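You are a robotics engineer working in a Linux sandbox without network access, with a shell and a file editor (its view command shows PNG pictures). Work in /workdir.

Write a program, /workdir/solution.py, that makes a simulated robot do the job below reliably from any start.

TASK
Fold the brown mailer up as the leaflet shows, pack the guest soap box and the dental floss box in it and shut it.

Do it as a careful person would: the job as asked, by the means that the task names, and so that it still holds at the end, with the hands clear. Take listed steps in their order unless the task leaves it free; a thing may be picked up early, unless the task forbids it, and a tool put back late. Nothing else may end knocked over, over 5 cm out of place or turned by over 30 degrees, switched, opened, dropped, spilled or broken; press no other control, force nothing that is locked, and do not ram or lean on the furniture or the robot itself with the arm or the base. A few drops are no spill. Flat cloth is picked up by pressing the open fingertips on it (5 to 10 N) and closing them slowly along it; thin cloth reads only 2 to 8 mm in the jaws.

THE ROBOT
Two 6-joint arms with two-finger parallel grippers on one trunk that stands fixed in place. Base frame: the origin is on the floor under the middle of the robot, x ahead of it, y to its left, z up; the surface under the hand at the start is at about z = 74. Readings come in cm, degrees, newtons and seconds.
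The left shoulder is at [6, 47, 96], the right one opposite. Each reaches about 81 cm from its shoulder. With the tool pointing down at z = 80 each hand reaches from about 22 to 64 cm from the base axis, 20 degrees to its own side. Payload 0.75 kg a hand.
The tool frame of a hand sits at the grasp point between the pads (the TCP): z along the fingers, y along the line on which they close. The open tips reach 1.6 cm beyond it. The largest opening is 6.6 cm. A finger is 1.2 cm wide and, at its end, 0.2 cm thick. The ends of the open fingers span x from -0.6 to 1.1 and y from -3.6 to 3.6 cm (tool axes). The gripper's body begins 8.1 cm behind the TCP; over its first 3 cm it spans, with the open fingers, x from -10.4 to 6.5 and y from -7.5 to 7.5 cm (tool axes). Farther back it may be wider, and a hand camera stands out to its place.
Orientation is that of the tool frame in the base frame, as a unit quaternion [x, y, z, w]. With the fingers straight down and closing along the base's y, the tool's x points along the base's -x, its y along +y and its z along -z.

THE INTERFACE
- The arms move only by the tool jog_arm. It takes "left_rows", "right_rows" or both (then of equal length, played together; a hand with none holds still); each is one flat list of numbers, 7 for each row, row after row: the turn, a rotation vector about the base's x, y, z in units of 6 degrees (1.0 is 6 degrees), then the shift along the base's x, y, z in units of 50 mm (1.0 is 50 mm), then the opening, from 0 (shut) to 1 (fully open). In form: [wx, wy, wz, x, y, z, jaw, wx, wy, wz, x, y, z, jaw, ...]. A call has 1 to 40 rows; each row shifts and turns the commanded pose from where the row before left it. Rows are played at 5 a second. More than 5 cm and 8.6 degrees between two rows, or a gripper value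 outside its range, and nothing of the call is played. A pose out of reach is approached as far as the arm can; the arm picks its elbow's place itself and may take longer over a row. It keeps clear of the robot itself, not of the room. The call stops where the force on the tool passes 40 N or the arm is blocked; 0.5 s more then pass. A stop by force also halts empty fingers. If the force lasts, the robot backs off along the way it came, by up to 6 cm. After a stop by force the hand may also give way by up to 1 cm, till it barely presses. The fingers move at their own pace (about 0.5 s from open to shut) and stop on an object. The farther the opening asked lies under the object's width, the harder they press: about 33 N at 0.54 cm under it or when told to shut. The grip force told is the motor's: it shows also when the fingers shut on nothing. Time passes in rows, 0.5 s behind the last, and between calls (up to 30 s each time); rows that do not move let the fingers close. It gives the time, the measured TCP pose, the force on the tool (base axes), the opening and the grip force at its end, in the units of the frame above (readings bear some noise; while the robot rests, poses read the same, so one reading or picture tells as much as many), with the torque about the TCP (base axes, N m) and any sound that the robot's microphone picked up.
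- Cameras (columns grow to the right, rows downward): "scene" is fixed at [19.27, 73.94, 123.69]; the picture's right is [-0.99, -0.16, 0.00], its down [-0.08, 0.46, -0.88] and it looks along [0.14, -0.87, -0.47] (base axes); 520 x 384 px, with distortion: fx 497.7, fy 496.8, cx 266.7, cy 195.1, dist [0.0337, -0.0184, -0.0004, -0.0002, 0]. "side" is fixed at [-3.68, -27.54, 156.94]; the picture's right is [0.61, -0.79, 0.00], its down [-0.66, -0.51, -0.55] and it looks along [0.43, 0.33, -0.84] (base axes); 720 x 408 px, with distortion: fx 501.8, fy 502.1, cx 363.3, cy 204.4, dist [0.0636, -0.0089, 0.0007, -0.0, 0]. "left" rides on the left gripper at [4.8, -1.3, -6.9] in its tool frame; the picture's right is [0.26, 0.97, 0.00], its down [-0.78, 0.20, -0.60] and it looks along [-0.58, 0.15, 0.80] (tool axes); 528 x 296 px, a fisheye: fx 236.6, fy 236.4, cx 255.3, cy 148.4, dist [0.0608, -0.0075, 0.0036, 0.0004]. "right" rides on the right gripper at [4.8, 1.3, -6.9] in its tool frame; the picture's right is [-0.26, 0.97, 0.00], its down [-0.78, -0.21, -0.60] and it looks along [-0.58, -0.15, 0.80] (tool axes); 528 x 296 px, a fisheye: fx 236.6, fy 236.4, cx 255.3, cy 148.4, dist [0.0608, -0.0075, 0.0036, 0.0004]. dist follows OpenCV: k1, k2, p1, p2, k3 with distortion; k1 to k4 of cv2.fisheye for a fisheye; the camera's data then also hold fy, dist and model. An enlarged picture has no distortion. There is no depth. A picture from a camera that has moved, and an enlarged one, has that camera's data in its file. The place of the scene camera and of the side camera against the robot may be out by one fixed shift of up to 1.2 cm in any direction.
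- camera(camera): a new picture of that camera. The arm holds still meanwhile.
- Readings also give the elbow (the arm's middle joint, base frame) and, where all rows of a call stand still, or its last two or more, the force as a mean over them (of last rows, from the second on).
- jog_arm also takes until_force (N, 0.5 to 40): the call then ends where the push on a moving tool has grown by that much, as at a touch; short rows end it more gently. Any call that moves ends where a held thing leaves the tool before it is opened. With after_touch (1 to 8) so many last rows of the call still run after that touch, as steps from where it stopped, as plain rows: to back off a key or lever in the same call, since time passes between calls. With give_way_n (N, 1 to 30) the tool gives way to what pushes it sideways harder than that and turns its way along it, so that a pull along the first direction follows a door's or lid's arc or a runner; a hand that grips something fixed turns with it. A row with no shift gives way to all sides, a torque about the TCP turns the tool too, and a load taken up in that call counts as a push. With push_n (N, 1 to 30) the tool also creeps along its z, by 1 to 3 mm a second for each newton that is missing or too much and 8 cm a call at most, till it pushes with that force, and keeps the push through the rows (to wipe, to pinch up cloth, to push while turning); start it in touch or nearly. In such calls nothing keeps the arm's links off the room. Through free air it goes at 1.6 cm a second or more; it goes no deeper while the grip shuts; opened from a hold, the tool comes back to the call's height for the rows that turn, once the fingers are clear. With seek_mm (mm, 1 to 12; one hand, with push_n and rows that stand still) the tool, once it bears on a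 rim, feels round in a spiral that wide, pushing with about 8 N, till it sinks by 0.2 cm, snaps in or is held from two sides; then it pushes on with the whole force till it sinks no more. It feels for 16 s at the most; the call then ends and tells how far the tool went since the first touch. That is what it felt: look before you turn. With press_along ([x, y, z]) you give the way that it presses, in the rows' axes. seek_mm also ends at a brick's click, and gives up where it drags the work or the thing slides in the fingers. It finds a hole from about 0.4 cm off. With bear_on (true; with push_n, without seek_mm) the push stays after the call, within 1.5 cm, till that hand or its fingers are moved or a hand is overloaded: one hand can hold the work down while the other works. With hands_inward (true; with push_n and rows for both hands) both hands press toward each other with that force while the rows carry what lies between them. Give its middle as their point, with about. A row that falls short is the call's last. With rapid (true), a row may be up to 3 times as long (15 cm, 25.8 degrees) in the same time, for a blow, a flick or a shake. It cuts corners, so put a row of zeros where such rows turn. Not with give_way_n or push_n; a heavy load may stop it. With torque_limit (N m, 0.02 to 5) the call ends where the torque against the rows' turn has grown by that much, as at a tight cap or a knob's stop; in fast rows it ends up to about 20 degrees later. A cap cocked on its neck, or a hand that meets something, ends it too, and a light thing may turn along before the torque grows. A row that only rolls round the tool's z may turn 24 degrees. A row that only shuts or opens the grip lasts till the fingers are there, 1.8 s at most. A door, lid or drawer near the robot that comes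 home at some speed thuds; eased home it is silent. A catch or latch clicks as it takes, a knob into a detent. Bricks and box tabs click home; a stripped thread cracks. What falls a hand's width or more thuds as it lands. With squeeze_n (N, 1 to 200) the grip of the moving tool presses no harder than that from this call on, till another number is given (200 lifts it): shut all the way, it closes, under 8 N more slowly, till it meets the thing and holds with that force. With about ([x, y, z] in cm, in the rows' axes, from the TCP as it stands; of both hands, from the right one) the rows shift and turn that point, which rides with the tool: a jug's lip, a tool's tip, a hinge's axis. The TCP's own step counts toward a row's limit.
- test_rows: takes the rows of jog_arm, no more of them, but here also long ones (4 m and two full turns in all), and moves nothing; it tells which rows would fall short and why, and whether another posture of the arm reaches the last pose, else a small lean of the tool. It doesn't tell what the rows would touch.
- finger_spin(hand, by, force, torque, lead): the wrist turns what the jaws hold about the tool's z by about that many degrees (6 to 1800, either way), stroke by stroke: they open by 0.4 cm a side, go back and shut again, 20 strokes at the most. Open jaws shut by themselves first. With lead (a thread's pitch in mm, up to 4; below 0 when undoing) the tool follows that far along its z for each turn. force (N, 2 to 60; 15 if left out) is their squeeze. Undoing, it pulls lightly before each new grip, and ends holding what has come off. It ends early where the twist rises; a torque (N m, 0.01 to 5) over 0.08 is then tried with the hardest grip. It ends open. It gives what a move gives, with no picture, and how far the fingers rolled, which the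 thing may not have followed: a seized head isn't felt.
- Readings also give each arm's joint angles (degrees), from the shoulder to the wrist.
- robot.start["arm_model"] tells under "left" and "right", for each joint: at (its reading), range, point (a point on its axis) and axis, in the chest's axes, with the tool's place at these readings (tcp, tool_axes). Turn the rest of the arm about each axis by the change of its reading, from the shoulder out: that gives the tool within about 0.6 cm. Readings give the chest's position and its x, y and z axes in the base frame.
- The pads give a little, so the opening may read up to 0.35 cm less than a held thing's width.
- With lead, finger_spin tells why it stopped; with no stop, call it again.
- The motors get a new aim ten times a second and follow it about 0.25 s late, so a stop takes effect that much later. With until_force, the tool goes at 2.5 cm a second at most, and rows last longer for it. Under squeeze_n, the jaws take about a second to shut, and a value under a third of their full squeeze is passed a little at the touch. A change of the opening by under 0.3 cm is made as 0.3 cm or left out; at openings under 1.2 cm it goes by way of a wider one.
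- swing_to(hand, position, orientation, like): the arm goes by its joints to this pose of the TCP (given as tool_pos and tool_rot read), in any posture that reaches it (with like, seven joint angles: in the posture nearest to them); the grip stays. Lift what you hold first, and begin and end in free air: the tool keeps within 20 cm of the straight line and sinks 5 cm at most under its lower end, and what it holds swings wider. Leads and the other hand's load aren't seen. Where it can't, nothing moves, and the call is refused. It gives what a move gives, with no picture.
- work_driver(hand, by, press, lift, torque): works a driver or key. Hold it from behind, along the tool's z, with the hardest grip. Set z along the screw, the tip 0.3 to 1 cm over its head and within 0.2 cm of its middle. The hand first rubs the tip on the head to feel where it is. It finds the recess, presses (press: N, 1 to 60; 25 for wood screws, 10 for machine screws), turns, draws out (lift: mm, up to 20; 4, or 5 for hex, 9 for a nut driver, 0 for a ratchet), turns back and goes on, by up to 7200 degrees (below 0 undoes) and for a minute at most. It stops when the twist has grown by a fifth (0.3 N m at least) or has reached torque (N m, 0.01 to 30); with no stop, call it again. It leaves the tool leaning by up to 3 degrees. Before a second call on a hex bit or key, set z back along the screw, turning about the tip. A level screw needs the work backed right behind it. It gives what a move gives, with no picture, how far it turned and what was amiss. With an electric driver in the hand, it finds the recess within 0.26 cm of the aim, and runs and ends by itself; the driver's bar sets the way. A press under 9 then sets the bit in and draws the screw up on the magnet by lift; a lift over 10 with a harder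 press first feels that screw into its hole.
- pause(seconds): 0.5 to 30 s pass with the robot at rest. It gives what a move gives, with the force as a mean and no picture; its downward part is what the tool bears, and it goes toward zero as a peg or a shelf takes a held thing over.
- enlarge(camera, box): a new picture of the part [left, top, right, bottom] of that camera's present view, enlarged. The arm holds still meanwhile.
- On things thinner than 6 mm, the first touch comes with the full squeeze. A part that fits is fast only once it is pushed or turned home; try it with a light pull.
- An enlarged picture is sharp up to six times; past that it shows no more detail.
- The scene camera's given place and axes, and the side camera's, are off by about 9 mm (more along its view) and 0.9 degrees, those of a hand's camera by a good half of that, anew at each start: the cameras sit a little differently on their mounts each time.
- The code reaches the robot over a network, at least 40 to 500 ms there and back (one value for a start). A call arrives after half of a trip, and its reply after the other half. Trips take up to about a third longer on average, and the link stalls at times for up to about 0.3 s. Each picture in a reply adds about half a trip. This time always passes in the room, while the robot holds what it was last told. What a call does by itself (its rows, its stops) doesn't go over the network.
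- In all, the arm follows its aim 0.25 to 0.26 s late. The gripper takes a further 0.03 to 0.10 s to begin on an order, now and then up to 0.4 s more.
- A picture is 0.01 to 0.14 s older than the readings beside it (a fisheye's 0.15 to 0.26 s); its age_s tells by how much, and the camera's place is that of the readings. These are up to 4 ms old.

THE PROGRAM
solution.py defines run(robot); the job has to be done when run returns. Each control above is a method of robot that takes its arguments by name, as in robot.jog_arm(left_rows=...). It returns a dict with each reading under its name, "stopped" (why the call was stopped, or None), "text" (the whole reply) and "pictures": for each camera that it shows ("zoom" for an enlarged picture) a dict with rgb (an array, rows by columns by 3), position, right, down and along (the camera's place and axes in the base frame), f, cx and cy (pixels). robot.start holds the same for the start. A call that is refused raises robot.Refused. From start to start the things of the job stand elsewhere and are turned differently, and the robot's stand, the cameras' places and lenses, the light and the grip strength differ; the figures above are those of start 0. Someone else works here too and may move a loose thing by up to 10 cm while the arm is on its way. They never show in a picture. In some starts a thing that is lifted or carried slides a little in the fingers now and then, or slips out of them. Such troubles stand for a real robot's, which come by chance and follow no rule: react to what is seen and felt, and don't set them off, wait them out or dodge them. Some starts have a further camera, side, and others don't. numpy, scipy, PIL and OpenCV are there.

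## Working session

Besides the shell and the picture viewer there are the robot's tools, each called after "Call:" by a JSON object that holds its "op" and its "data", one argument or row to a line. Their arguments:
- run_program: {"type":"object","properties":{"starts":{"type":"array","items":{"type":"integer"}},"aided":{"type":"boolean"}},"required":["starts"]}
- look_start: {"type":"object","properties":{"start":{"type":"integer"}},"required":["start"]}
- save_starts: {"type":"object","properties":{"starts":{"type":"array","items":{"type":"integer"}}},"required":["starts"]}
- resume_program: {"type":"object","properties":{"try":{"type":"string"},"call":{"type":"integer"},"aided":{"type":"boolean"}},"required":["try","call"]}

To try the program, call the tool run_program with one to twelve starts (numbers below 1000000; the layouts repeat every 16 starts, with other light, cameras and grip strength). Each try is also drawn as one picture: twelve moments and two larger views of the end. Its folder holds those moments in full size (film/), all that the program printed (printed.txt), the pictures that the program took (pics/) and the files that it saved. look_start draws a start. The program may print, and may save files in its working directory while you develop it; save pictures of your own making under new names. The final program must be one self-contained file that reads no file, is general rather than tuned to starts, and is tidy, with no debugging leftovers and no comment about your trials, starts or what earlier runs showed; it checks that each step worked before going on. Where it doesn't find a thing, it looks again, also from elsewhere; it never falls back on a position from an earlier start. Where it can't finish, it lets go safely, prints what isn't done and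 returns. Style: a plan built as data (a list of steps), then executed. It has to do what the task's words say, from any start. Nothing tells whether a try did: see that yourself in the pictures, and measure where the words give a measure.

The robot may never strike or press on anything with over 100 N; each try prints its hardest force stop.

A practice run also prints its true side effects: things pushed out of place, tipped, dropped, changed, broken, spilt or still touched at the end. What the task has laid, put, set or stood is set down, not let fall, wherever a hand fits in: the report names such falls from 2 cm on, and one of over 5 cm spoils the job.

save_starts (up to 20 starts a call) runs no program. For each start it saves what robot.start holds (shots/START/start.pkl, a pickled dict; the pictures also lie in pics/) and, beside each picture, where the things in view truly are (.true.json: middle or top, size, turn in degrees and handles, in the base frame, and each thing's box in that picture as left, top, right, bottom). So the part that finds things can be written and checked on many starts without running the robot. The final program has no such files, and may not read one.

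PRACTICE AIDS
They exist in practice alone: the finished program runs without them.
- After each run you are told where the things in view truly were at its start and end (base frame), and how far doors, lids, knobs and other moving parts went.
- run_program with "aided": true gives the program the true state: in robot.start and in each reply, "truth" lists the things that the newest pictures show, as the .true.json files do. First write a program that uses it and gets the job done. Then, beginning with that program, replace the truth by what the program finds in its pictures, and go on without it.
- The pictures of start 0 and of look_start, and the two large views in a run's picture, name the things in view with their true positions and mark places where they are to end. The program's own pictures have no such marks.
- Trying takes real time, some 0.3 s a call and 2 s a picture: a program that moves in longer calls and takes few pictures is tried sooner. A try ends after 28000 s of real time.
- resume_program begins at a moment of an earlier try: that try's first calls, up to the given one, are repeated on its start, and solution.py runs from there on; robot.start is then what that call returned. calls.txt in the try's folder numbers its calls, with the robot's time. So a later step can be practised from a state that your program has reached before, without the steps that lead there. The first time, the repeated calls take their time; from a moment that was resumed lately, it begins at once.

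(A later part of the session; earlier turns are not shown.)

View /workdir/view/a.png

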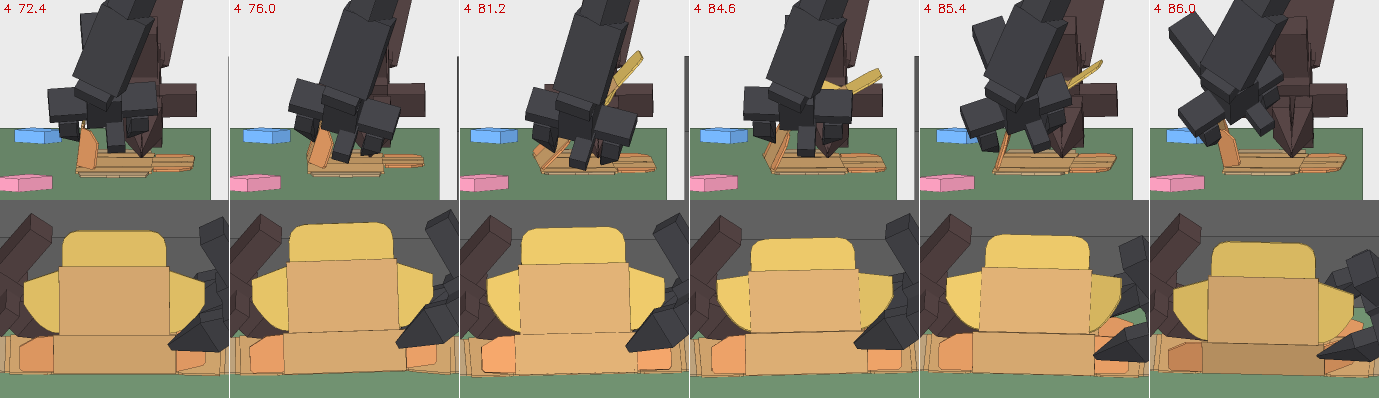

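```bash
cd /workdir && ls && wc -l src/*.py sim/*.py exp/real.py tools/* && cat src/a_model.py
```

```text
exp
pics
runs
shots
sim
solution.py
src
start0
tools
view
  215 src/a_model.py
  278 src/b_motion.py
  266 src/c_vision.py
  289 src/d_steps.py
   61 sim/dev.py
  170 sim/lsim.py
   73 exp/real.py
   33 tools/calfit.py
   25 tools/cam.py
    2 tools/e
   22 tools/ed.py
   52 tools/flatfit.py
    2 tools/log.sh
    8 tools/mk.py
   35 tools/servo.py
   13 tools/servo2.py
   17 tools/servo3.py
   21 tools/sheet.py
   10 tools/summ.py
   12 tools/v.py
 1604 total
"""Folds a roll-end mailer, packs two small boxes in it and shuts it.

Lengths are in cm. The mailer's frame has its origin on the table under the middle of
the bottom panel, u (first axis) toward the lid, v (second axis) to the left, z up.
"""
import cv2
import numpy as np
from scipy.optimize import least_squares
from scipy.spatial.transform import Rotation

SIDE = {'left': 1, 'right': -1}
OTHER = {'left': 'right', 'right': 'left'}
TABLE = 74.0
UP = np.array([0., 0., 1.])


class Failed(Exception):
    """A step could not be done."""


# ---------------------------------------------------------------- geometry

def vec(*values):
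    return np.array(values, float)


def unit(v):
    return np.asarray(v, float) / np.linalg.norm(v)


def sin(degrees):
    return np.sin(np.radians(degrees))


def cos(degrees):
    return np.cos(np.radians(degrees))


def wrap(degrees, period=360):
    return (degrees + period / 2) % period - period / 2


def turn(axis, degrees):
    """Rotation matrix about a unit axis."""
    x, y, z = axis
    k = np.array([[0, -z, y], [z, 0, -x], [-y, x, 0]], float)
    return np.eye(3) + sin(degrees) * k + (1 - cos(degrees)) * k @ k


def rot_y(degrees):
    c, s = cos(degrees), sin(degrees)
    return np.array([[c, 0, s], [0, 1, 0], [-s, 0, c]])


def rot_z(degrees):
    c, s = cos(degrees), sin(degrees)
    return np.array([[c, -s, 0], [s, c, 0], [0, 0, 1]])


def to_rotvec(matrix):
    return Rotation.from_matrix(matrix).as_rotvec(degrees=True)


def from_rotvec(degrees):
    return Rotation.from_rotvec(degrees, degrees=True).as_matrix()


# ---------------------------------------------------------------- the arm and its hand

UPPER_ARM, ELBOW_BEND, FOREARM, WRIST_TO_TCP = 30.585, 11.23, 30.0, 19.97
LONGEST_REACH = 59.6
JOINT_LOW = vec(-172, -102, 4, -172, -103, -172)
JOINT_HIGH = vec(172, 68, 176, 172, 124, 172)
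FULL_OPEN = 6.6
TIP = vec(0.33, 0, 1.6)


def shoulder(hand):
    return vec(6, 47 * SIDE[hand], 96)


def forward(hand, q):
    """TCP position and axes, and each joint's axis and place, at joint angles q."""
    s, base = -SIDE[hand], shoulder(hand)
    waist = rot_z(s * q[0])
    elbow = base + waist @ rot_y(q[1] + ELBOW_BEND)[:, 2] * UPPER_ARM
    fore = waist @ rot_y(q[1] + q[2])
    wrist = elbow + fore[:, 2] * FOREARM
    rolled = fore @ rot_z(s * q[3])
    tool = rolled @ rot_y(q[4]) @ rot_z(s * q[5])
    axes = np.array([s * UP, waist[:, 1], waist[:, 1], s * fore[:, 2], rolled[:, 1], s * tool[:, 2]])
    return wrist + tool[:, 2] * WRIST_TO_TCP, tool, axes, np.array([base, base, elbow, wrist, wrist, wrist])


def inverse(hand, position, tool):
    """The two sets of joint angles for a TCP pose, and by how much it is out of reach."""
    s = -SIDE[hand]
    d = position - tool[:, 2] * WRIST_TO_TCP - shoulder(hand)
    distance = np.linalg.norm(d)
    reach = min(distance, LONGEST_REACH)
    heading = np.degrees(np.arctan2(d[1], d[0]))
    lean = np.degrees(np.arccos(d[2] / distance))
    upper = lean - np.degrees(np.arccos((UPPER_ARM ** 2 + reach ** 2 - FOREARM ** 2) / (2 * UPPER_ARM * reach)))
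    fore = lean + np.degrees(np.arccos((FOREARM ** 2 + reach ** 2 - UPPER_ARM ** 2) / (2 * FOREARM * reach)))
    w = (rot_z(heading) @ rot_y(fore)).T @ tool
    arm = [s * heading, upper - ELBOW_BEND, fore - upper + ELBOW_BEND]
    sets = [np.r_[arm, np.degrees([s * np.arctan2(g * w[1, 2], g * w[0, 2]), g * np.arccos(np.clip(w[2, 2], -1, 1)),
                                   s * np.arctan2(g * w[2, 1], -g * w[2, 0])])] for g in (1, -1)]
    return sets, distance - reach


def corners(xs, ys, zs):
    return np.array([(x, y, z) for x in xs for y in ys for z in zs], float)


def hand_parts(hand, opening):
    """Convex parts of a hand in its tool frame: two fingers, then the body."""
    w = opening / 2
    finger = np.vstack([corners((-0.2, 0.85), (w, w + 0.17), (1.6,)), corners((-0.9, 1.3), (w,), (-1.0,)),
                        corners((-2.9, 2.7), (w + 0.5, w + 2.9), (-4.8,)),
                        corners((-2.1, 2.1), (w + 0.5, w + 2.9), (-8.0,))])
    lens = -1.4 * SIDE[hand]
    return [finger, finger * (1, -1, 1),
            corners((-2.3, 1.8), (-7.5, 7.5), (-10.4, -8.05)),
            corners((1.8, 6.6), (lens - 1.2, lens + 1.2), (-9.6, -7.1)),
            corners((-12, -3.8), (-2.2, 2.2), (-13.5, -9.8)),
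            corners((-4, 3.1), (-2.4, 2.4), (-17, -8.1))]


# ---------------------------------------------------------------- the mailer

CARD = 0.3
HALF_DEPTH, HALF_WIDTH = 5.15, 8.82
EAR_HINGE, WING_HINGE = 8.49, 7.68
WALL, LID, TUCK = 5.8, 9.93, 5.16


def blank_panels():
    """Each panel's parent, hinge and outline as it lies in the flat blank."""
    def mirrored(half):
        return half + [(u, -v) for u, v in half[::-1]]

    table = [('bottom', None, (0, 0), (1, 0), mirrored([(-5.15, 8.82), (5.15, 8.82)])),
             ('front', 'bottom', (-5.15, 0), (-1, 0), mirrored([(-10.9, 8.49), (-5.15, 8.49)])),
             ('back', 'bottom', (5.15, 0), (1, 0), mirrored([(5.15, 8.49), (10.95, 8.49)])),
             ('lid', 'back', (10.95, 0), (1, 0), mirrored([(10.95, 7.68), (20.88, 7.68)])),
             ('tuck', 'lid', (20.88, 0), (1, 0),
              mirrored([(20.88, 7.24), (23.8, 7.24), (24.93, 6.94), (25.75, 6.1), (26.04, 5.0)]))]
    ear = [(5.47, 8.49), (5.47, 12.8), (5.88, 13.2), (9.17, 13.2), (10.62, 10.8), (10.78, 8.49)]
    wing = [(11.28, 7.68), (11.38, 8.55), (11.72, 9.35), (12.3, 10.18), (13.15, 11.0), (14.2, 11.8),
            (15.45, 12.58), (18.55, 12.58), (20.27, 7.68)]
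    outer = [(-5.15, 8.82), (-5.29, 9.4), (-5.29, 14.63), (5.29, 14.63), (5.29, 9.4), (5.15, 8.82)]
    for side, s in SIDE.items():
        for name, parent, outline in [
                ('back ear', 'back', ear), ('front ear', 'front', [(-u, v) for u, v in ear]),
                ('wing', 'lid', wing), ('outer', 'bottom', outer),
                ('top', side + ' outer', [(-4.9, 14.63), (-4.9, 15.31), (4.9, 15.31), (4.9, 14.63)]),
                ('inner', side + ' top', [(-4.9, 15.31), (-4.57, 20.85), (4.57, 20.85), (4.9, 15.31)])]:
            table.append((f'{side} {name}', parent, (0, s * outline[0][1]), (0, s), [(u, s * v) for u, v in outline]))
    panels = {}
    for name, parent, pivot, outward, outline in table:
        outline = np.array(outline, float)
        if cv2.contourArea(outline.astype(np.float32), oriented=True) < 0:
            outline = outline[::-1]
        panels[name] = dict(parent=parent, pivot=vec(*pivot, CARD / 2), axis=vec(outward[1], -outward[0], 0),
                            outline=outline)
    return panels


PANELS = blank_panels()
CREASES = list(PANELS)[1:]


class Mailer:
    """Where the mailer lies and how far each crease is folded: x, y, heading, then the creases."""

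    def __init__(self, x, y, heading):
        self.state = np.r_[x, y, heading, np.zeros(len(CREASES))]

    def __getitem__(self, crease):
        return self.state[3 + CREASES.index(crease)]

    def __setitem__(self, crease, degrees):
        self.state[3 + CREASES.index(crease)] = degrees

    def copy(self):
        twin = Mailer(0, 0, 0)
        twin.state = self.state.copy()
        return twin

    @property
    def axes(self):
        return rot_z(self.state[2])

    def at(self, u, v, z):
        """A point of the mailer's frame in the base frame."""
        return vec(*self.state[:2], TABLE) + self.axes @ vec(u, v, z)

    def local(self, point):
        return (point - self.at(0, 0, 0)) @ self.axes

    def frames(self):
        """For each panel, the rotation and shift that take its flat points to where they are."""
        frames = {'bottom': (self.axes, self.at(0, 0, 0))}
        for name, degrees in zip(CREASES, self.state[3:]):
            panel = PANELS[name]
            axes, shift = frames[panel['parent']]
            own = axes @ turn(panel['axis'], degrees)
            frames[name] = (own, shift + (axes - own) @ panel['pivot'])
        return frames

    def point(self, panel, u, v, z=CARD / 2):
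        """Where a point of the flat blank is now."""
        axes, shift = self.frames()[panel]
        return axes @ vec(u, v, z) + shift
```

```bash
cd /workdir && cat src/b_motion.py
```

```text
# ---------------------------------------------------------------- moving the arms

SLACK = vec(0.08, 0.73, 0.46, 0.2, 0.2, 0.2)          # degrees a joint trails its command
GIVE = vec(0.29, 0.21, 0.25, 0.7, 0.4, 1.5)           # degrees a joint gives per N m
ROW_SHIFT, ROW_TURN = 4.95, 8.5


class Bumped(Failed):
    """A move was stopped by force."""


class Aim:
    """A pose for a hand: where a fingertip (finger +1 or -1) or the point between both (0) is to be.

    force is what the hand is to exert there, pace the cm per row on the way, rows the least rows."""

    def __init__(self, point, axes, opening, finger=0, force=(0, 0, 0), pace=1.5, rows=1):
        self.point, self.axes, self.opening, self.finger = vec(*point), axes, opening, finger
        self.force, self.pace, self.rows = vec(*force), pace, rows

    def tcp(self):
        return self.point - self.axes @ (TIP + (0, self.finger * self.opening / 2, 0))

    def but(self, **changes):
        return Aim(**{**vars(self), **changes})

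    def moved(self, shift, **changes):
        return self.but(point=self.point + shift, **changes)

    def backed(self, distance, **changes):
        """The same pose, drawn back along the fingers."""
        return self.moved(-distance * self.axes[:, 2], **{'force': (0, 0, 0), **changes})

    def by_finger(self, finger):
        return self.moved(self.axes[:, 1] * (finger - self.finger) * self.opening / 2, finger=finger)

    def rows_to(self, goal):
        start = self.by_finger(goal.finger)
        angle = np.linalg.norm(to_rotvec(goal.axes @ self.axes.T))
        return int(np.ceil(max(np.linalg.norm(goal.point - start.point) / goal.pace, angle / 6.5, goal.rows) - 1e-6))

    def toward(self, goal, part):
        start = self.by_finger(goal.finger)
        return goal.but(axes=from_rotvec(part * to_rotvec(goal.axes @ self.axes.T)) @ self.axes,
                        **{key: (1 - part) * getattr(start, key) + part * getattr(goal, key)
                           for key in ('point', 'opening', 'force')})


def hand_balls(hand, opening):
    """Balls (x, y, z, radius) in the tool frame that cover a hand and its wrist."""
    w = opening / 2
    balls = [(5.4, -1.4 * SIDE[hand], -8.3, 1.8), (-9.8, 0, -11.6, 3.3), (-6, 0, -11.6, 3.3),
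             (-0.5, 0, -12, 4.3), (-0.5, 0, -16, 4.3), (0, 0, -20, 4.3)]
    for s in (1, -1):
        balls += [(0.3, s * (w + 0.2), 1.0, 0.8), (0.2, s * (w + 0.6), -0.8, 1.6), (0, s * (w + 1.2), -3.2, 2.5),
                  (0, s * (w + 1.7), -6, 3.0), (-0.2, s * 3.0, -9.2, 2.5), (-0.2, s * 6.0, -9.2, 2.5)]
    return np.array(balls)


class Arm:
    """Turns true poses into rows, allowing for the joints' offsets, slack, sag and give."""

    def __init__(self, hand, reply):
        self.hand = hand
        self.offsets = np.zeros(6)
        self.trim = np.zeros(6)
        self.sense = np.zeros(6)
        self.read(reply)
        self.forget_command()

    def read(self, reply):
        hand = self.hand
        self.tcp = np.array(reply[hand + '_tool_pos'])
        self.tool = Rotation.from_quat(reply[hand + '_tool_rot']).as_matrix()
        self.force = np.array(reply[hand + '_wrist_force'])
        self.width = reply[hand + '_grip_width']
        q = np.delete(reply[hand + '_joint angles'], 2)
        position, tool, axes, places = forward(hand, q)
        slopes = np.vstack([np.radians(np.cross(axes, position - places)).T * 8, axes.T * 0.8, np.eye(6)])
        misfit = np.r_[(self.tcp - position) * 8, to_rotvec(self.tool @ tool.T) * 0.8, np.zeros(6)]
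        self.reading = q + np.linalg.lstsq(slopes, misfit, rcond=None)[0]

    @property
    def joints(self):
        return self.reading + self.offsets

    def pose(self, finger=0):
        """Where the hand truly is."""
        position, tool = forward(self.hand, self.joints)[:2]
        return Aim(position + tool @ TIP, tool, self.width).by_finger(finger)

    def forget_command(self):
        """Takes the arm to be commanded to where it stands."""
        self.aim, self.wanted, self.goal = self.pose(), self.joints, self.reading
        self.trim, self.sense = np.zeros(6), np.zeros(6)
        self.command = forward(self.hand, self.reading - self.sag(self.reading))[:2]

    def correct(self, offsets):
        """Takes new joint offsets, without moving."""
        self.wanted = self.wanted + offsets - self.offsets
        self.offsets = offsets
        position, tool = forward(self.hand, self.wanted)[:2]
        self.aim = Aim(position + tool @ TIP, tool, self.aim.opening)

    def sag(self, q):
        _, tool, _, places = forward(self.hand, q)
        elbow, wrist = places[2:4] - places[0]
        moment = (0.82 * elbow + 1.25 * wrist + 7.2 * tool[:, 2])[:2] @ unit(wrist[:2]) * 0.0981
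        return vec(0, 0.195 * moment, 0, 0, 0, 0)

    def solve(self, aim, like):
        """The joint angles for a pose that lie nearest to like, and how far they are from possible."""
        sets, short = inverse(self.hand, aim.tcp(), aim.axes)
        q = min((like + wrap(q - like) for q in sets), key=lambda q: np.abs(q - like).sum())
        return q, short + np.abs(q - np.clip(q, JOINT_LOW, JOINT_HIGH)).max() / 10

    def posture(self, aims):
        """The joint angles at the first pose from which all the others can be reached in one go."""
        best = None
        for first in inverse(self.hand, aims[0].tcp(), aims[0].axes)[0]:
            q, worst = self.solve(aims[0], first)
            for before, after in zip(aims, aims[1:]):
                for part in (0.33, 0.67, 1):
                    q, excess = self.solve(before.toward(after, part), q)
                    worst = max(worst, excess)
            cost = 1000 * worst + np.abs(first - self.wanted).max() + 120 * (first[4] * self.wanted[4] < 0)
            if best is None or cost < best[0]:
                best = (cost, first, worst)
        return best[1:]

    def row(self, q, opening, force):
        """The row that brings the true joint angles to q, pressing with force."""
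        position, tool, axes, places = forward(self.hand, q)
        torque = np.cross(axes, position + tool @ TIP - places) @ force / 100
        goal = q - self.offsets + self.trim + GIVE * torque
        self.sense = np.clip(self.sense + (goal - self.goal) / 0.08, -1, 1)
        self.wanted, self.goal = q, goal
        position, tool = forward(self.hand, goal + SLACK * self.sense - self.sag(q))[:2]
        shift, spin = position - self.command[0], to_rotvec(tool @ self.command[1].T)
        part = 1 / max(1, np.linalg.norm(shift) / ROW_SHIFT, np.linalg.norm(spin) / ROW_TURN)
        self.behind = part < 1
        self.command = (self.command[0] + part * shift, from_rotvec(part * spin) @ self.command[1])
        return [*(part * spin / 6), *(part * shift / 5), np.clip(opening / FULL_OPEN, 0, 1)]

    def balls(self, q, opening):
        position, tool, _, places = forward(self.hand, q)
        balls = hand_balls(self.hand, opening)
        balls[:, :3] = balls[:, :3] @ tool.T + position
        return np.vstack([balls, [(*(places[3] + part * (places[2] - places[3])), 4) for part in (0.2, 0.4, 0.6)]])


def clearance(balls, others):
    """The least gap between some balls and other balls, the table and the robot's own deck."""
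    gaps = np.linalg.norm(balls[:, None, :3] - others[None, :, :3], axis=2) - others[:, 3]
    deck = np.hypot(np.maximum(balls[:, 0] - 17.5, 0), np.maximum(balls[:, 2] - 84.5, 0))
    return (np.minimum.reduce([gaps.min(1), deck, balls[:, 2] - TABLE]) - balls[:, 3]).min()


class Arms:
    """Both arms: straight strokes through poses, and free travel that keeps clear of things."""

    def __init__(self, robot):
        self.robot = robot
        self.arms = {hand: Arm(hand, robot.start) for hand in SIDE}
        self.heard = ''

    def __getitem__(self, hand):
        return self.arms[hand]

    def take(self, reply):
        self.heard += reply['text']
        for arm in self.arms.values():
            arm.read(reply)

    def wait(self, seconds):
        self.take(self.robot.pause(seconds=seconds))

    def anchor(self, hand):
        """Rows only add to the commanded pose; this sets it outright, where the hand is."""
        arm = self[hand]
        arm.forget_command()
        self.take(self.robot.swing_to(hand=hand, position=arm.command[0].tolist(),
                                      orientation=Rotation.from_matrix(arm.command[1]).as_quat().tolist(),
                                      like=np.insert(arm.reading, 2, 0).tolist()))

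    def play(self, tracks, **options):
        """Plays, for each hand, a list of (joint angles, opening, force)."""
        rows = {hand: [] for hand in tracks}
        count = 0
        while count < max(map(len, tracks.values())) or any(self[hand].behind for hand in tracks):
            for hand, track in tracks.items():
                rows[hand] += map(float, self[hand].row(*track[min(count, len(track) - 1)]))
            count += 1
        for first in range(0, count, 40):
            reply = self.robot.jog_arm(**{hand + '_rows': rows[hand][7 * first:7 * first + 280] for hand in rows},
                                       **options)
            self.take(reply)
            if reply['stopped']:
                for arm in self.arms.values():
                    arm.forget_command()
                raise Bumped(reply['stopped'])
            if 'out of reach' in reply['text']:
                for hand in tracks:
                    self.anchor(hand)
                raise Bumped('a pose was out of reach')

    def stroke(self, paths, **options):
        """Moves hands in straight lines through their poses, keeping in step pose by pose."""
        tracks = {hand: [] for hand in paths}
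        for index in range(max(map(len, paths.values()))):
            goals = {hand: path[min(index, len(path) - 1)] for hand, path in paths.items()}
            count = max(self[hand].aim.rows_to(goals[hand]) for hand, path in paths.items() if index < len(path))
            for hand, goal in goals.items():
                arm, track = self[hand], tracks[hand]
                for k in range(count):
                    aim = arm.aim.toward(goal, (k + 1) / count)
                    track.append((arm.solve(aim, track[-1][0] if track else arm.wanted)[0], aim.opening, aim.force))
                arm.aim = goal
        self.play(tracks, **options)

    def settle(self, *hands, within=0.25):
        """Trims hands in free air till they read where they are meant to be."""
        for _ in range(2):
            off = [hand for hand in hands
                   if np.linalg.norm(self[hand].pose(self[hand].aim.finger).point - self[hand].aim.point) > within]
            if not off:
                break
            for hand in off:
                error = self[hand].wanted - self[hand].joints
                self[hand].trim += 0.7 * np.clip(error, -1, 1) * (np.abs(error) > (0.06, 0.06, 0.1, 0.25, 0.15, 0.4))
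            self.stroke({hand: [self[hand].aim.but(rows=1)] for hand in off})

    def route(self, hand, goal, opening, obstacles):
        """A joint path from where the hand is to the joint angles goal, bowed as far as it needs to keep clear."""
        arm = self[hand]
        start = arm.wanted
        ends = [forward(hand, q)[3][3] for q in (start, goal)]
        widest = max(opening, arm.aim.opening)
        need = min(2.0, *(clearance(arm.balls(q, widest), obstacles) - 0.3 for q in (start, goal)))

        def joints_at(part, bow):
            wrist = ends[0] + part * (ends[1] - ends[0]) + bow * min(1, 1.6 * sin(180 * part))
            late = np.clip((part - 0.15) / 0.7, 0, 1) if bow.any() else part
            return np.r_[inverse(hand, wrist + WRIST_TO_TCP * UP, np.eye(3))[0][0][:3],
                         (start + late * (goal - start))[3:]]

        best = None
        for back, out, up in [(0, 0, 0), (0, 0, 4), (0, 4, 4), (0, 0, 9), (0, 8, 8), (4, 4, 14), (0, 14, 14),
                              (6, 10, 22), (0, 20, 24)]:
            bow = vec(-back, SIDE[hand] * out, up)
            gap = min(clearance(arm.balls(joints_at(part, bow), widest), obstacles) for part in np.linspace(0, 1, 25))
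            if best is None or gap > best[0]:
                best = (gap, bow)
            if gap >= need:
                break
        parts = np.linspace(0, 1, 41)
        path = [joints_at(part, best[1]) for part in parts]
        poses = [forward(hand, q)[:2] for q in path]
        effort = np.cumsum([0] + [max(np.linalg.norm(b[0] - a[0]) / 4, np.linalg.norm(to_rotvec(b[1] @ a[1].T)) / 7.8,
                                      np.abs(q - p).max() / 12, 1e-6)
                                  for a, b, p, q in zip(poses, poses[1:], path, path[1:])])
        steps = np.linspace(0, effort[-1], int(effort[-1]) + 2)[1:]
        return [joints_at(part, best[1]) for part in np.interp(steps, effort, parts)]

    def travel(self, paths, obstacles):
        """Takes hands through free air to the first pose of their paths."""
        goals = {hand: self[hand].posture(path)[0] for hand, path in paths.items()}
        tracks = {}
        for hand, path in paths.items():
            other = self[OTHER[hand]]
            near = np.vstack([obstacles, other.balls(goals.get(other.hand, other.wanted), other.aim.opening)])
            tracks[hand] = [(q, path[0].opening, np.zeros(3))
                            for q in self.route(hand, goals[hand], path[0].opening, near)]
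            self[hand].aim = path[0]
            self[hand].trim = np.zeros(6)
        self.play(tracks)
```

```bash
cd /workdir && cat src/d_steps.py
```

```text
# ---------------------------------------------------------------- the steps

def pointing(heading, dip, roll=0, lean=0):
    """Tool axes in the mailer's frame, as for the left hand.

    heading 0 points to the lid and 90 inward, dip 90 is straight down; roll 0 has the hand camera
    underneath; lean then tips the whole hand toward the robot."""
    return rot_y(-lean) @ rot_z(-heading) @ rot_y(90 + dip) @ rot_z(roll)


LOOKOUTS = {'walls': (pointing(85, 68), (0, 7, 2), 27), 'lid': (pointing(80, 48), (2, 2, 7), 29)}


class Job:
    def __init__(self, robot):
        self.arms = Arms(robot)
        self.eyes = Eyes(robot, self.arms)
        self.mailer = None
        self.holds = {}

    # -------- helpers

    def aim(self, hand, point, axes, opening, finger=0, force=(0, 0, 0), mailer=None, **more):
        """A pose given in the mailer's frame as for the left hand, mirrored for the right one."""
        mailer = mailer or self.mailer
        s, frame = SIDE[hand], mailer.axes
        mirror = np.diag([1, s, 1])
        return Aim(mailer.at(*mirror @ point), frame @ mirror @ axes @ mirror, opening, s * finger,
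                   frame @ mirror @ force, **more)

    def seen_by(self, hand, panel, u, v, z, mailer=None):
        """Where a point of the flat blank is in the mailer's frame, both mirrored for the right hand."""
        s, mailer = SIDE[hand], mailer or self.mailer
        return mailer.local(mailer.point(panel, u, s * v, z)) * (1, s, 1)

    def obstacles(self):
        frames = self.mailer.frames()
        points = np.vstack([PANEL_POINTS[name] @ axes.T + shift for name, (axes, shift) in frames.items()])
        return np.c_[points, np.full(len(points), 0.3)]

    def travel(self, paths):
        self.arms.travel(paths, self.obstacles())

    def follow(self, hand, path, settle_at=None, **options):
        """Travels to the path's first pose and goes through the others."""
        self.travel({hand: path})
        if settle_at is not None:
            if settle_at:
                self.arms.stroke({hand: path[1:settle_at + 1]})
            self.arms.settle(hand)
        rest = path[(settle_at or 0) + 1:]
        if rest:
            self.arms.stroke({hand: rest}, **options)

    def sight(self, hand, axes, target, distance, mailer=None):
        """The pose from which a hand's camera sees a place in the mailer's frame over its fingertips."""
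        camera = vec(*target) - axes @ CLEAR_SIGHT * distance
        return self.aim(hand, camera + axes @ (TIP - (4.8, -1.3, -6.9)), axes, FULL_OPEN, mailer=mailer)

    def views_from(self, axes, target, distance, mailer=None):
        self.travel({hand: [self.sight(hand, axes, target, distance, mailer)] for hand in SIDE if hand not in self.holds})
        self.arms.wait(0.5)
        return [self.eyes.view(hand) for hand in SIDE]

    def stand_by(self, *hands):
        self.travel({hand: [self.sight(hand, *LOOKOUTS['walls'])] for hand in hands})

    def look(self, lookout='walls'):
        self.mailer = self.eyes.track(self.views_from(*LOOKOUTS[lookout]), self.mailer)

    def survey(self):
        for hand in SIDE:
            self.arms.anchor(hand)
        first = [View(picture) for picture in self.arms.robot.start['pictures'].values()]
        self.mailer = Mailer(34, 0, 0)
        views = self.views_from(pointing(90, 90), (2, 0, 0), 40)
        self.mailer, match = search_blank(first + views)
        x, y, _ = self.mailer.at(4, 0, 0)
        middle = Mailer(np.clip(x, 34, 42), np.clip(y, -7, 7), 0)
        for axes, target, distance in [(pointing(90, 72, 65), (-3, 6, 0), 21), (pointing(90, 88), (0, 7, 0), 19),
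                                       (pointing(100, 55, -20), (2, 0, 5), 22), (pointing(100, 50, -90), (9, 5, 0), 22),
                                       (pointing(90, 75, -70), (5, 7, 0), 22), (pointing(30, 75, -50), (4, 12, 0), 22)]:
            views += self.views_from(axes, target, distance, middle)
        self.mailer, share = self.eyes.calibrate(views, self.mailer)

    # -------- holding the mailer

    def hold(self, hand, how, *where):
        """Has one hand hold the mailer, and the other stand by."""
        if self.holds != {hand: (how, where)}:
            self.let_go()
            self.stand_by(OTHER[hand])
            self.follow(hand, getattr(self, how)(hand, *where), 1)
            self.holds = {hand: (how, where)}

    def let_go(self):
        for hand in self.holds:
            free = self.arms[hand].aim.but(force=(0, 0, 0), rows=3)
            free = free.moved(0.8 * UP) if self.holds[hand][0] == 'pin' else free.but(opening=3)
            self.arms.stroke({hand: [free, free.backed(6, pace=3, rows=1).moved(2 * UP)]})
        self.holds = {}

    def pin(self, hand, u, v, dip, roll=0, lean=0, force=20):
        """Presses the card down at one place."""
        axes = pointing(90, dip, roll, lean)
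        on = self.aim(hand, (u, v, CARD + 0.5 * abs(axes[2, 0])), axes, 0)
        return [on.backed(4).moved(3 * UP), on.moved(0.8 * UP), on.but(force=-force * UP, rows=4)]

    def clamp(self, hand, wall):
        if wall == 'front':
            point = self.seen_by(hand, 'front', -HALF_DEPTH - 3.4, 3.6, CARD / 2)
            grip = self.aim(hand, point, pointing(90, 54, 0, 90 - self.mailer['front']), 3)
        else:
            grip = self.aim(hand, (-0.8, EAR_HINGE, 3.2), pointing(90, 88, -90, 25), 3)
        return [grip.backed(6), grip, grip.but(opening=0, rows=3), grip.but(opening=0, force=-4 * UP, rows=3)]

    def drag(self, x, y, heading):
        self.let_go()
        self.look()
        spot = (8, 10.6, CARD + 0.2) if self.mailer['back'] < 10 else (0, 12, CARD + 0.2)
        start, shape = self.mailer.state[:3], self.mailer.copy()
        paths = {hand: [] for hand in SIDE}
        for part in np.linspace(0, 1, 5):
            shape.state[:3] = start + part * (vec(x, y, heading) - start)
            for hand in SIDE:
                paths[hand].append(self.aim(hand, spot, pointing(95, 65), 0, force=-5 * UP, mailer=shape, pace=1, rows=2))
        for path in paths.values():
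            path[:0] = [path[0].moved(lift * UP, force=(0, 0, 0)) for lift in (3, 0.8)]
            path += [path[-1].moved(lift * UP, force=(0, 0, 0), pace=3) for lift in (0.8, 4)]
        self.travel(paths)
        self.mailer = shape
        self.arms.stroke({hand: path[1:] for hand, path in paths.items()})

    # -------- folding

    def flick(self, hand, edge, heading, length, angle=50):
        """Lifts a flap off the table by a fingertip pushed on its edge, and lets it spring back part way."""
        arm = self.arms[hand]
        touch = self.aim(hand, (*edge, 0), pointing(heading, 68, -90), 5.5, 1)
        ahead = unit(touch.axes[:, 2] * (1, 1, 0))
        self.follow(hand, [touch.moved(-0.9 * ahead + lift * UP, rows=2) for lift in (3, 0.9, -0.5)], 1)
        touch = touch.moved((arm.pose(touch.finger).point - touch.point) * UP)
        reached = -0.9
        for lift in (-0.25, -0.15, -0.05, 0.05):
            self.arms.stroke({hand: [touch.moved((reached + 1) * ahead + lift * UP, rows=2)]})
            before, reached = reached, (arm.pose(touch.finger).point - touch.point) @ ahead
            if reached > 0.45 or (reached > -0.35 and reached - before < 0.2):
                break
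        path = []
        for a in np.linspace(0, angle, 7):
            along = ahead * cos(a) - UP * sin(a)
            path.append(touch.moved((length + min(reached, 0.8)) * ahead - (length - 0.3) * along - 0.4 * (a == 0) * UP,
                                    force=(9 - a / 9) * along, pace=0.4))
        self.arms.stroke({hand: path + [path[-1].but(rows=4), path[-2].moved(-1.5 * ahead, force=(0, 0, 0), pace=1)]})

    def flick_ear(self, hand):
        self.hold(OTHER[hand], 'pin', 7.5, 4, 60)
        self.look()
        self.flick(hand, (7.5, 13.2), 90, 4.7, angle=55)
        self.mailer[hand + ' back ear'] = 25

    def twist_ear(self, hand):
        self.hold(OTHER[hand], 'pin', -3.4, 7.2, 37, 0, 0, 24)
        self.look()
        ear, shape = hand + ' back ear', self.mailer.copy()

        def at(back, bend, opening, radius=2.2, **more):
            shape['back'], shape[ear] = back, bend
            point = self.seen_by(hand, ear, 8, EAR_HINGE + radius, 0, shape)
            point[2] = max(point[2], 0.6)
            return self.aim(hand, point, pointing(90, 42, -90, back), opening, 1, **more)

        path = [at(0, 0, 5, 6.5).moved(2.5 * UP), at(0, 0, 5, 6), at(0, 0, 5, 3.4), at(0, 30, 4, pace=0.6),
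                at(0, 42, 0, rows=4), at(0, 42, 0, rows=2)]
        path += [at(back, 42, 0) for back in (20, 40, 58)]
        self.follow(hand, path, 1)
        self.arms.wait(2)
        self.arms.stroke({hand: [at(45, 42, 0), at(28, 42, 0), at(28, 20, 5, rows=3), at(28, 20, 5).backed(5)]})
        self.mailer['back'], self.mailer[ear] = 28, 27

    def raise_back(self, hand):
        self.hold(OTHER[hand], 'pin', -3.4, 7.2, 37, 0, 0, 24)
        self.look()
        start = self.mailer['back']

        def at(angle, v=7.4, behind=0.15, **more):
            point = vec(HALF_DEPTH, v, CARD / 2) + rot_y(-angle) @ (4.6, 0, -behind)
            point[2] = max(point[2], 0.6)
            axes = pointing(90, np.interp(angle, (20, 50, 100, 140), (31, 27, 27, 32)),
                            np.interp(angle, (15, 90, 140), (-90, -10, 15)))
            return self.aim(hand, point, axes, 6.6, 1, **more)

        path = [at(start, 17, 1).moved(2 * UP), at(start, 13.5, 1), at(start, behind=1)]
        path += [at(angle, pace=0.7) for angle in np.linspace(start + 15, 125, 8)]
        path += [at(149, force=(-1, 0, -6), rows=5)]
        self.follow(hand, path, 1)
        self.arms.wait(9)
        self.arms.stroke({hand: [at(angle) for angle in (125, 100, 80, 60)] + [at(60, 17, pace=3)]})
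        self.mailer['back'] = 80

    def flick_front(self, hand):
        self.hold(OTHER[hand], 'pin', 1.6, 7.2, 37)
        self.look()
        self.flick(hand, (-10.9, -2.8), 0, 5.75)
        self.mailer['front'] = 22

    def raise_front(self, hand):
        self.hold(OTHER[hand], 'pin', 1.6, 7.2, 37)
        self.look()
        start = self.mailer['front']

        def at(angle, radius=4.4, behind=0.15, **more):
            point = vec(-HALF_DEPTH, -2.6, CARD / 2) + rot_y(angle) @ (-radius, 0, -behind)
            point[2] = max(point[2], 0.45)
            axes = pointing(10, np.interp(angle, (20, 80), (70, 58)), -90)
            return self.aim(hand, point, axes, np.interp(angle, (60, 110), (6.6, 0)), 1, **more)

        path = [at(0, 7).moved(3 * UP), at(0, 6.7), at(0, 5)]
        path += [at(angle, pace=0.7) for angle in np.linspace(start + 5, 125, 8)]
        path += [at(148, force=(3, 0, -8), rows=5)]
        self.follow(hand, path, 1)
        self.arms.wait(9)
        self.arms.stroke({hand: [at(angle) for angle in (125, 100, 80)] + [at(65, 8, pace=3)]})
        self.mailer['front'] = 82

    def fold_ear(self, hand, wall):
        self.hold(OTHER[hand], 'pin', 0.3, 2.5, 70, 60, 12, 14)
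        self.look()
        s = 1 if wall == 'back' else -1
        ear, shape = f'{hand} {wall} ear', self.mailer.copy()

        def at(angle, opening=0.0, behind=0.15, **more):
            shape[ear] = angle
            point = self.seen_by(hand, ear, s * 8.4, EAR_HINGE + 3.2, CARD / 2 - behind, shape)
            return self.aim(hand, point, pointing(90, 27), opening, -s, **{'pace': 0.8, **more})

        start = min(self.mailer[ear], 60)
        path = [at(start, behind=2).backed(4), at(start, behind=2, pace=1.5)]
        path += [at(angle) for angle in np.linspace(start + 10, 80, 4)]
        path += [at(80, 5.2, rows=3), at(100, 5.2), at(120, 4.6), at(135, 3.8), at(141, 2.2, rows=4)]
        self.follow(hand, path)
        self.arms.wait(6)
        self.arms.stroke({hand: [at(135, 4.2, rows=2), at(110, 5.2), at(80, 5.2), at(70, 5.2).backed(4, pace=2)]})
        self.mailer[ear] = 83

    def flick_side(self, hand, *hold):
        self.hold(OTHER[hand], *hold)
        self.look()
        self.flick(hand, (-2.6, 20.85), 90, 9, angle=42)
        self.mailer[hand + ' inner'] = 20

    def roll_side(self, hand, *hold):
        self.hold(OTHER[hand], *hold)
        self.look()

        def at(v, z, dip, opening, **more):
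            axes = pointing(90, dip, -90) @ rot_y(-np.interp(v, (10, 18), (25, 5)))
            return self.aim(hand, (-0.8, v, z), axes, opening, -1, **{'pace': 1, **more})

        edge = self.seen_by(hand, hand + ' inner', 0, 20.85, 0)
        path = [at(24, 4, 38, 0), at(22.5, np.clip(edge[2] - 1.5, 0.7, 2), 38, 0), at(18, 1.5, 38, 0), at(17.3, 3.4, 38, 1),
                at(15.5, 5.8, 38, 3), at(13, 7.3, 38, 4.4), at(10.5, 7.9, 38, 4.7), at(8.3, 7.8, 38, 4.8),
                at(5.5, 7.8, 42, 5.2), at(4.9, 6.3, 60, 4.7), at(5.2, 4.5, 78, 3.9), at(6, 3, 90, 3)]
        pinch = path[-1].by_finger(SIDE[hand])
        path += [pinch.but(opening=0.95, rows=6), at(8.35, 3, 90, 0.3, rows=2), at(8.35, 3, 90, 0.3, rows=3)]
        self.follow(hand, path)
        self.arms.wait(2)
        self.arms.stroke({hand: [at(7.2, 3, 90, 2.6, rows=3), at(7.2, 3, 90, 2.6).backed(6), at(12, 10, 75, 2.6, pace=3)]})
        for name in ('outer', 'top', 'inner'):
            self.mailer[f'{hand} {name}'] = 90


def panel_points(outline, gap=1.5):
    """Points spread over a panel."""
    low, high = outline.min(0), outline.max(0)
    grid = corners(*[np.linspace(a, b, int((b - a) / gap) + 2) for a, b in zip(low, high)], (CARD / 2,))
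    inside = [cv2.pointPolygonTest(outline.astype(np.float32), tuple(p[:2]), True) > -0.2 for p in grid]
    return np.vstack([grid[inside], np.c_[outline, np.full(len(outline), CARD / 2)]])


PANEL_POINTS = {name: panel_points(panel['outline']) for name, panel in PANELS.items()}

PLAN = [('survey',), ('drag', 33, -2, 0), ('flick_ear', 'left'), ('twist_ear', 'left'), ('raise_back', 'left'), ('drag', 40.5, 0, 0),
        ('flick_front', 'left'), ('raise_front', 'left'),
        ('fold_ear', 'right', 'front'), ('fold_ear', 'right', 'back'), ('fold_ear', 'left', 'front'), ('fold_ear', 'left', 'back'),
        ('flick_side', 'left', 'clamp', 'front'), ('roll_side', 'left', 'clamp', 'front'),
        ('flick_side', 'right', 'clamp', 'side'), ('roll_side', 'right', 'clamp', 'side')]
```

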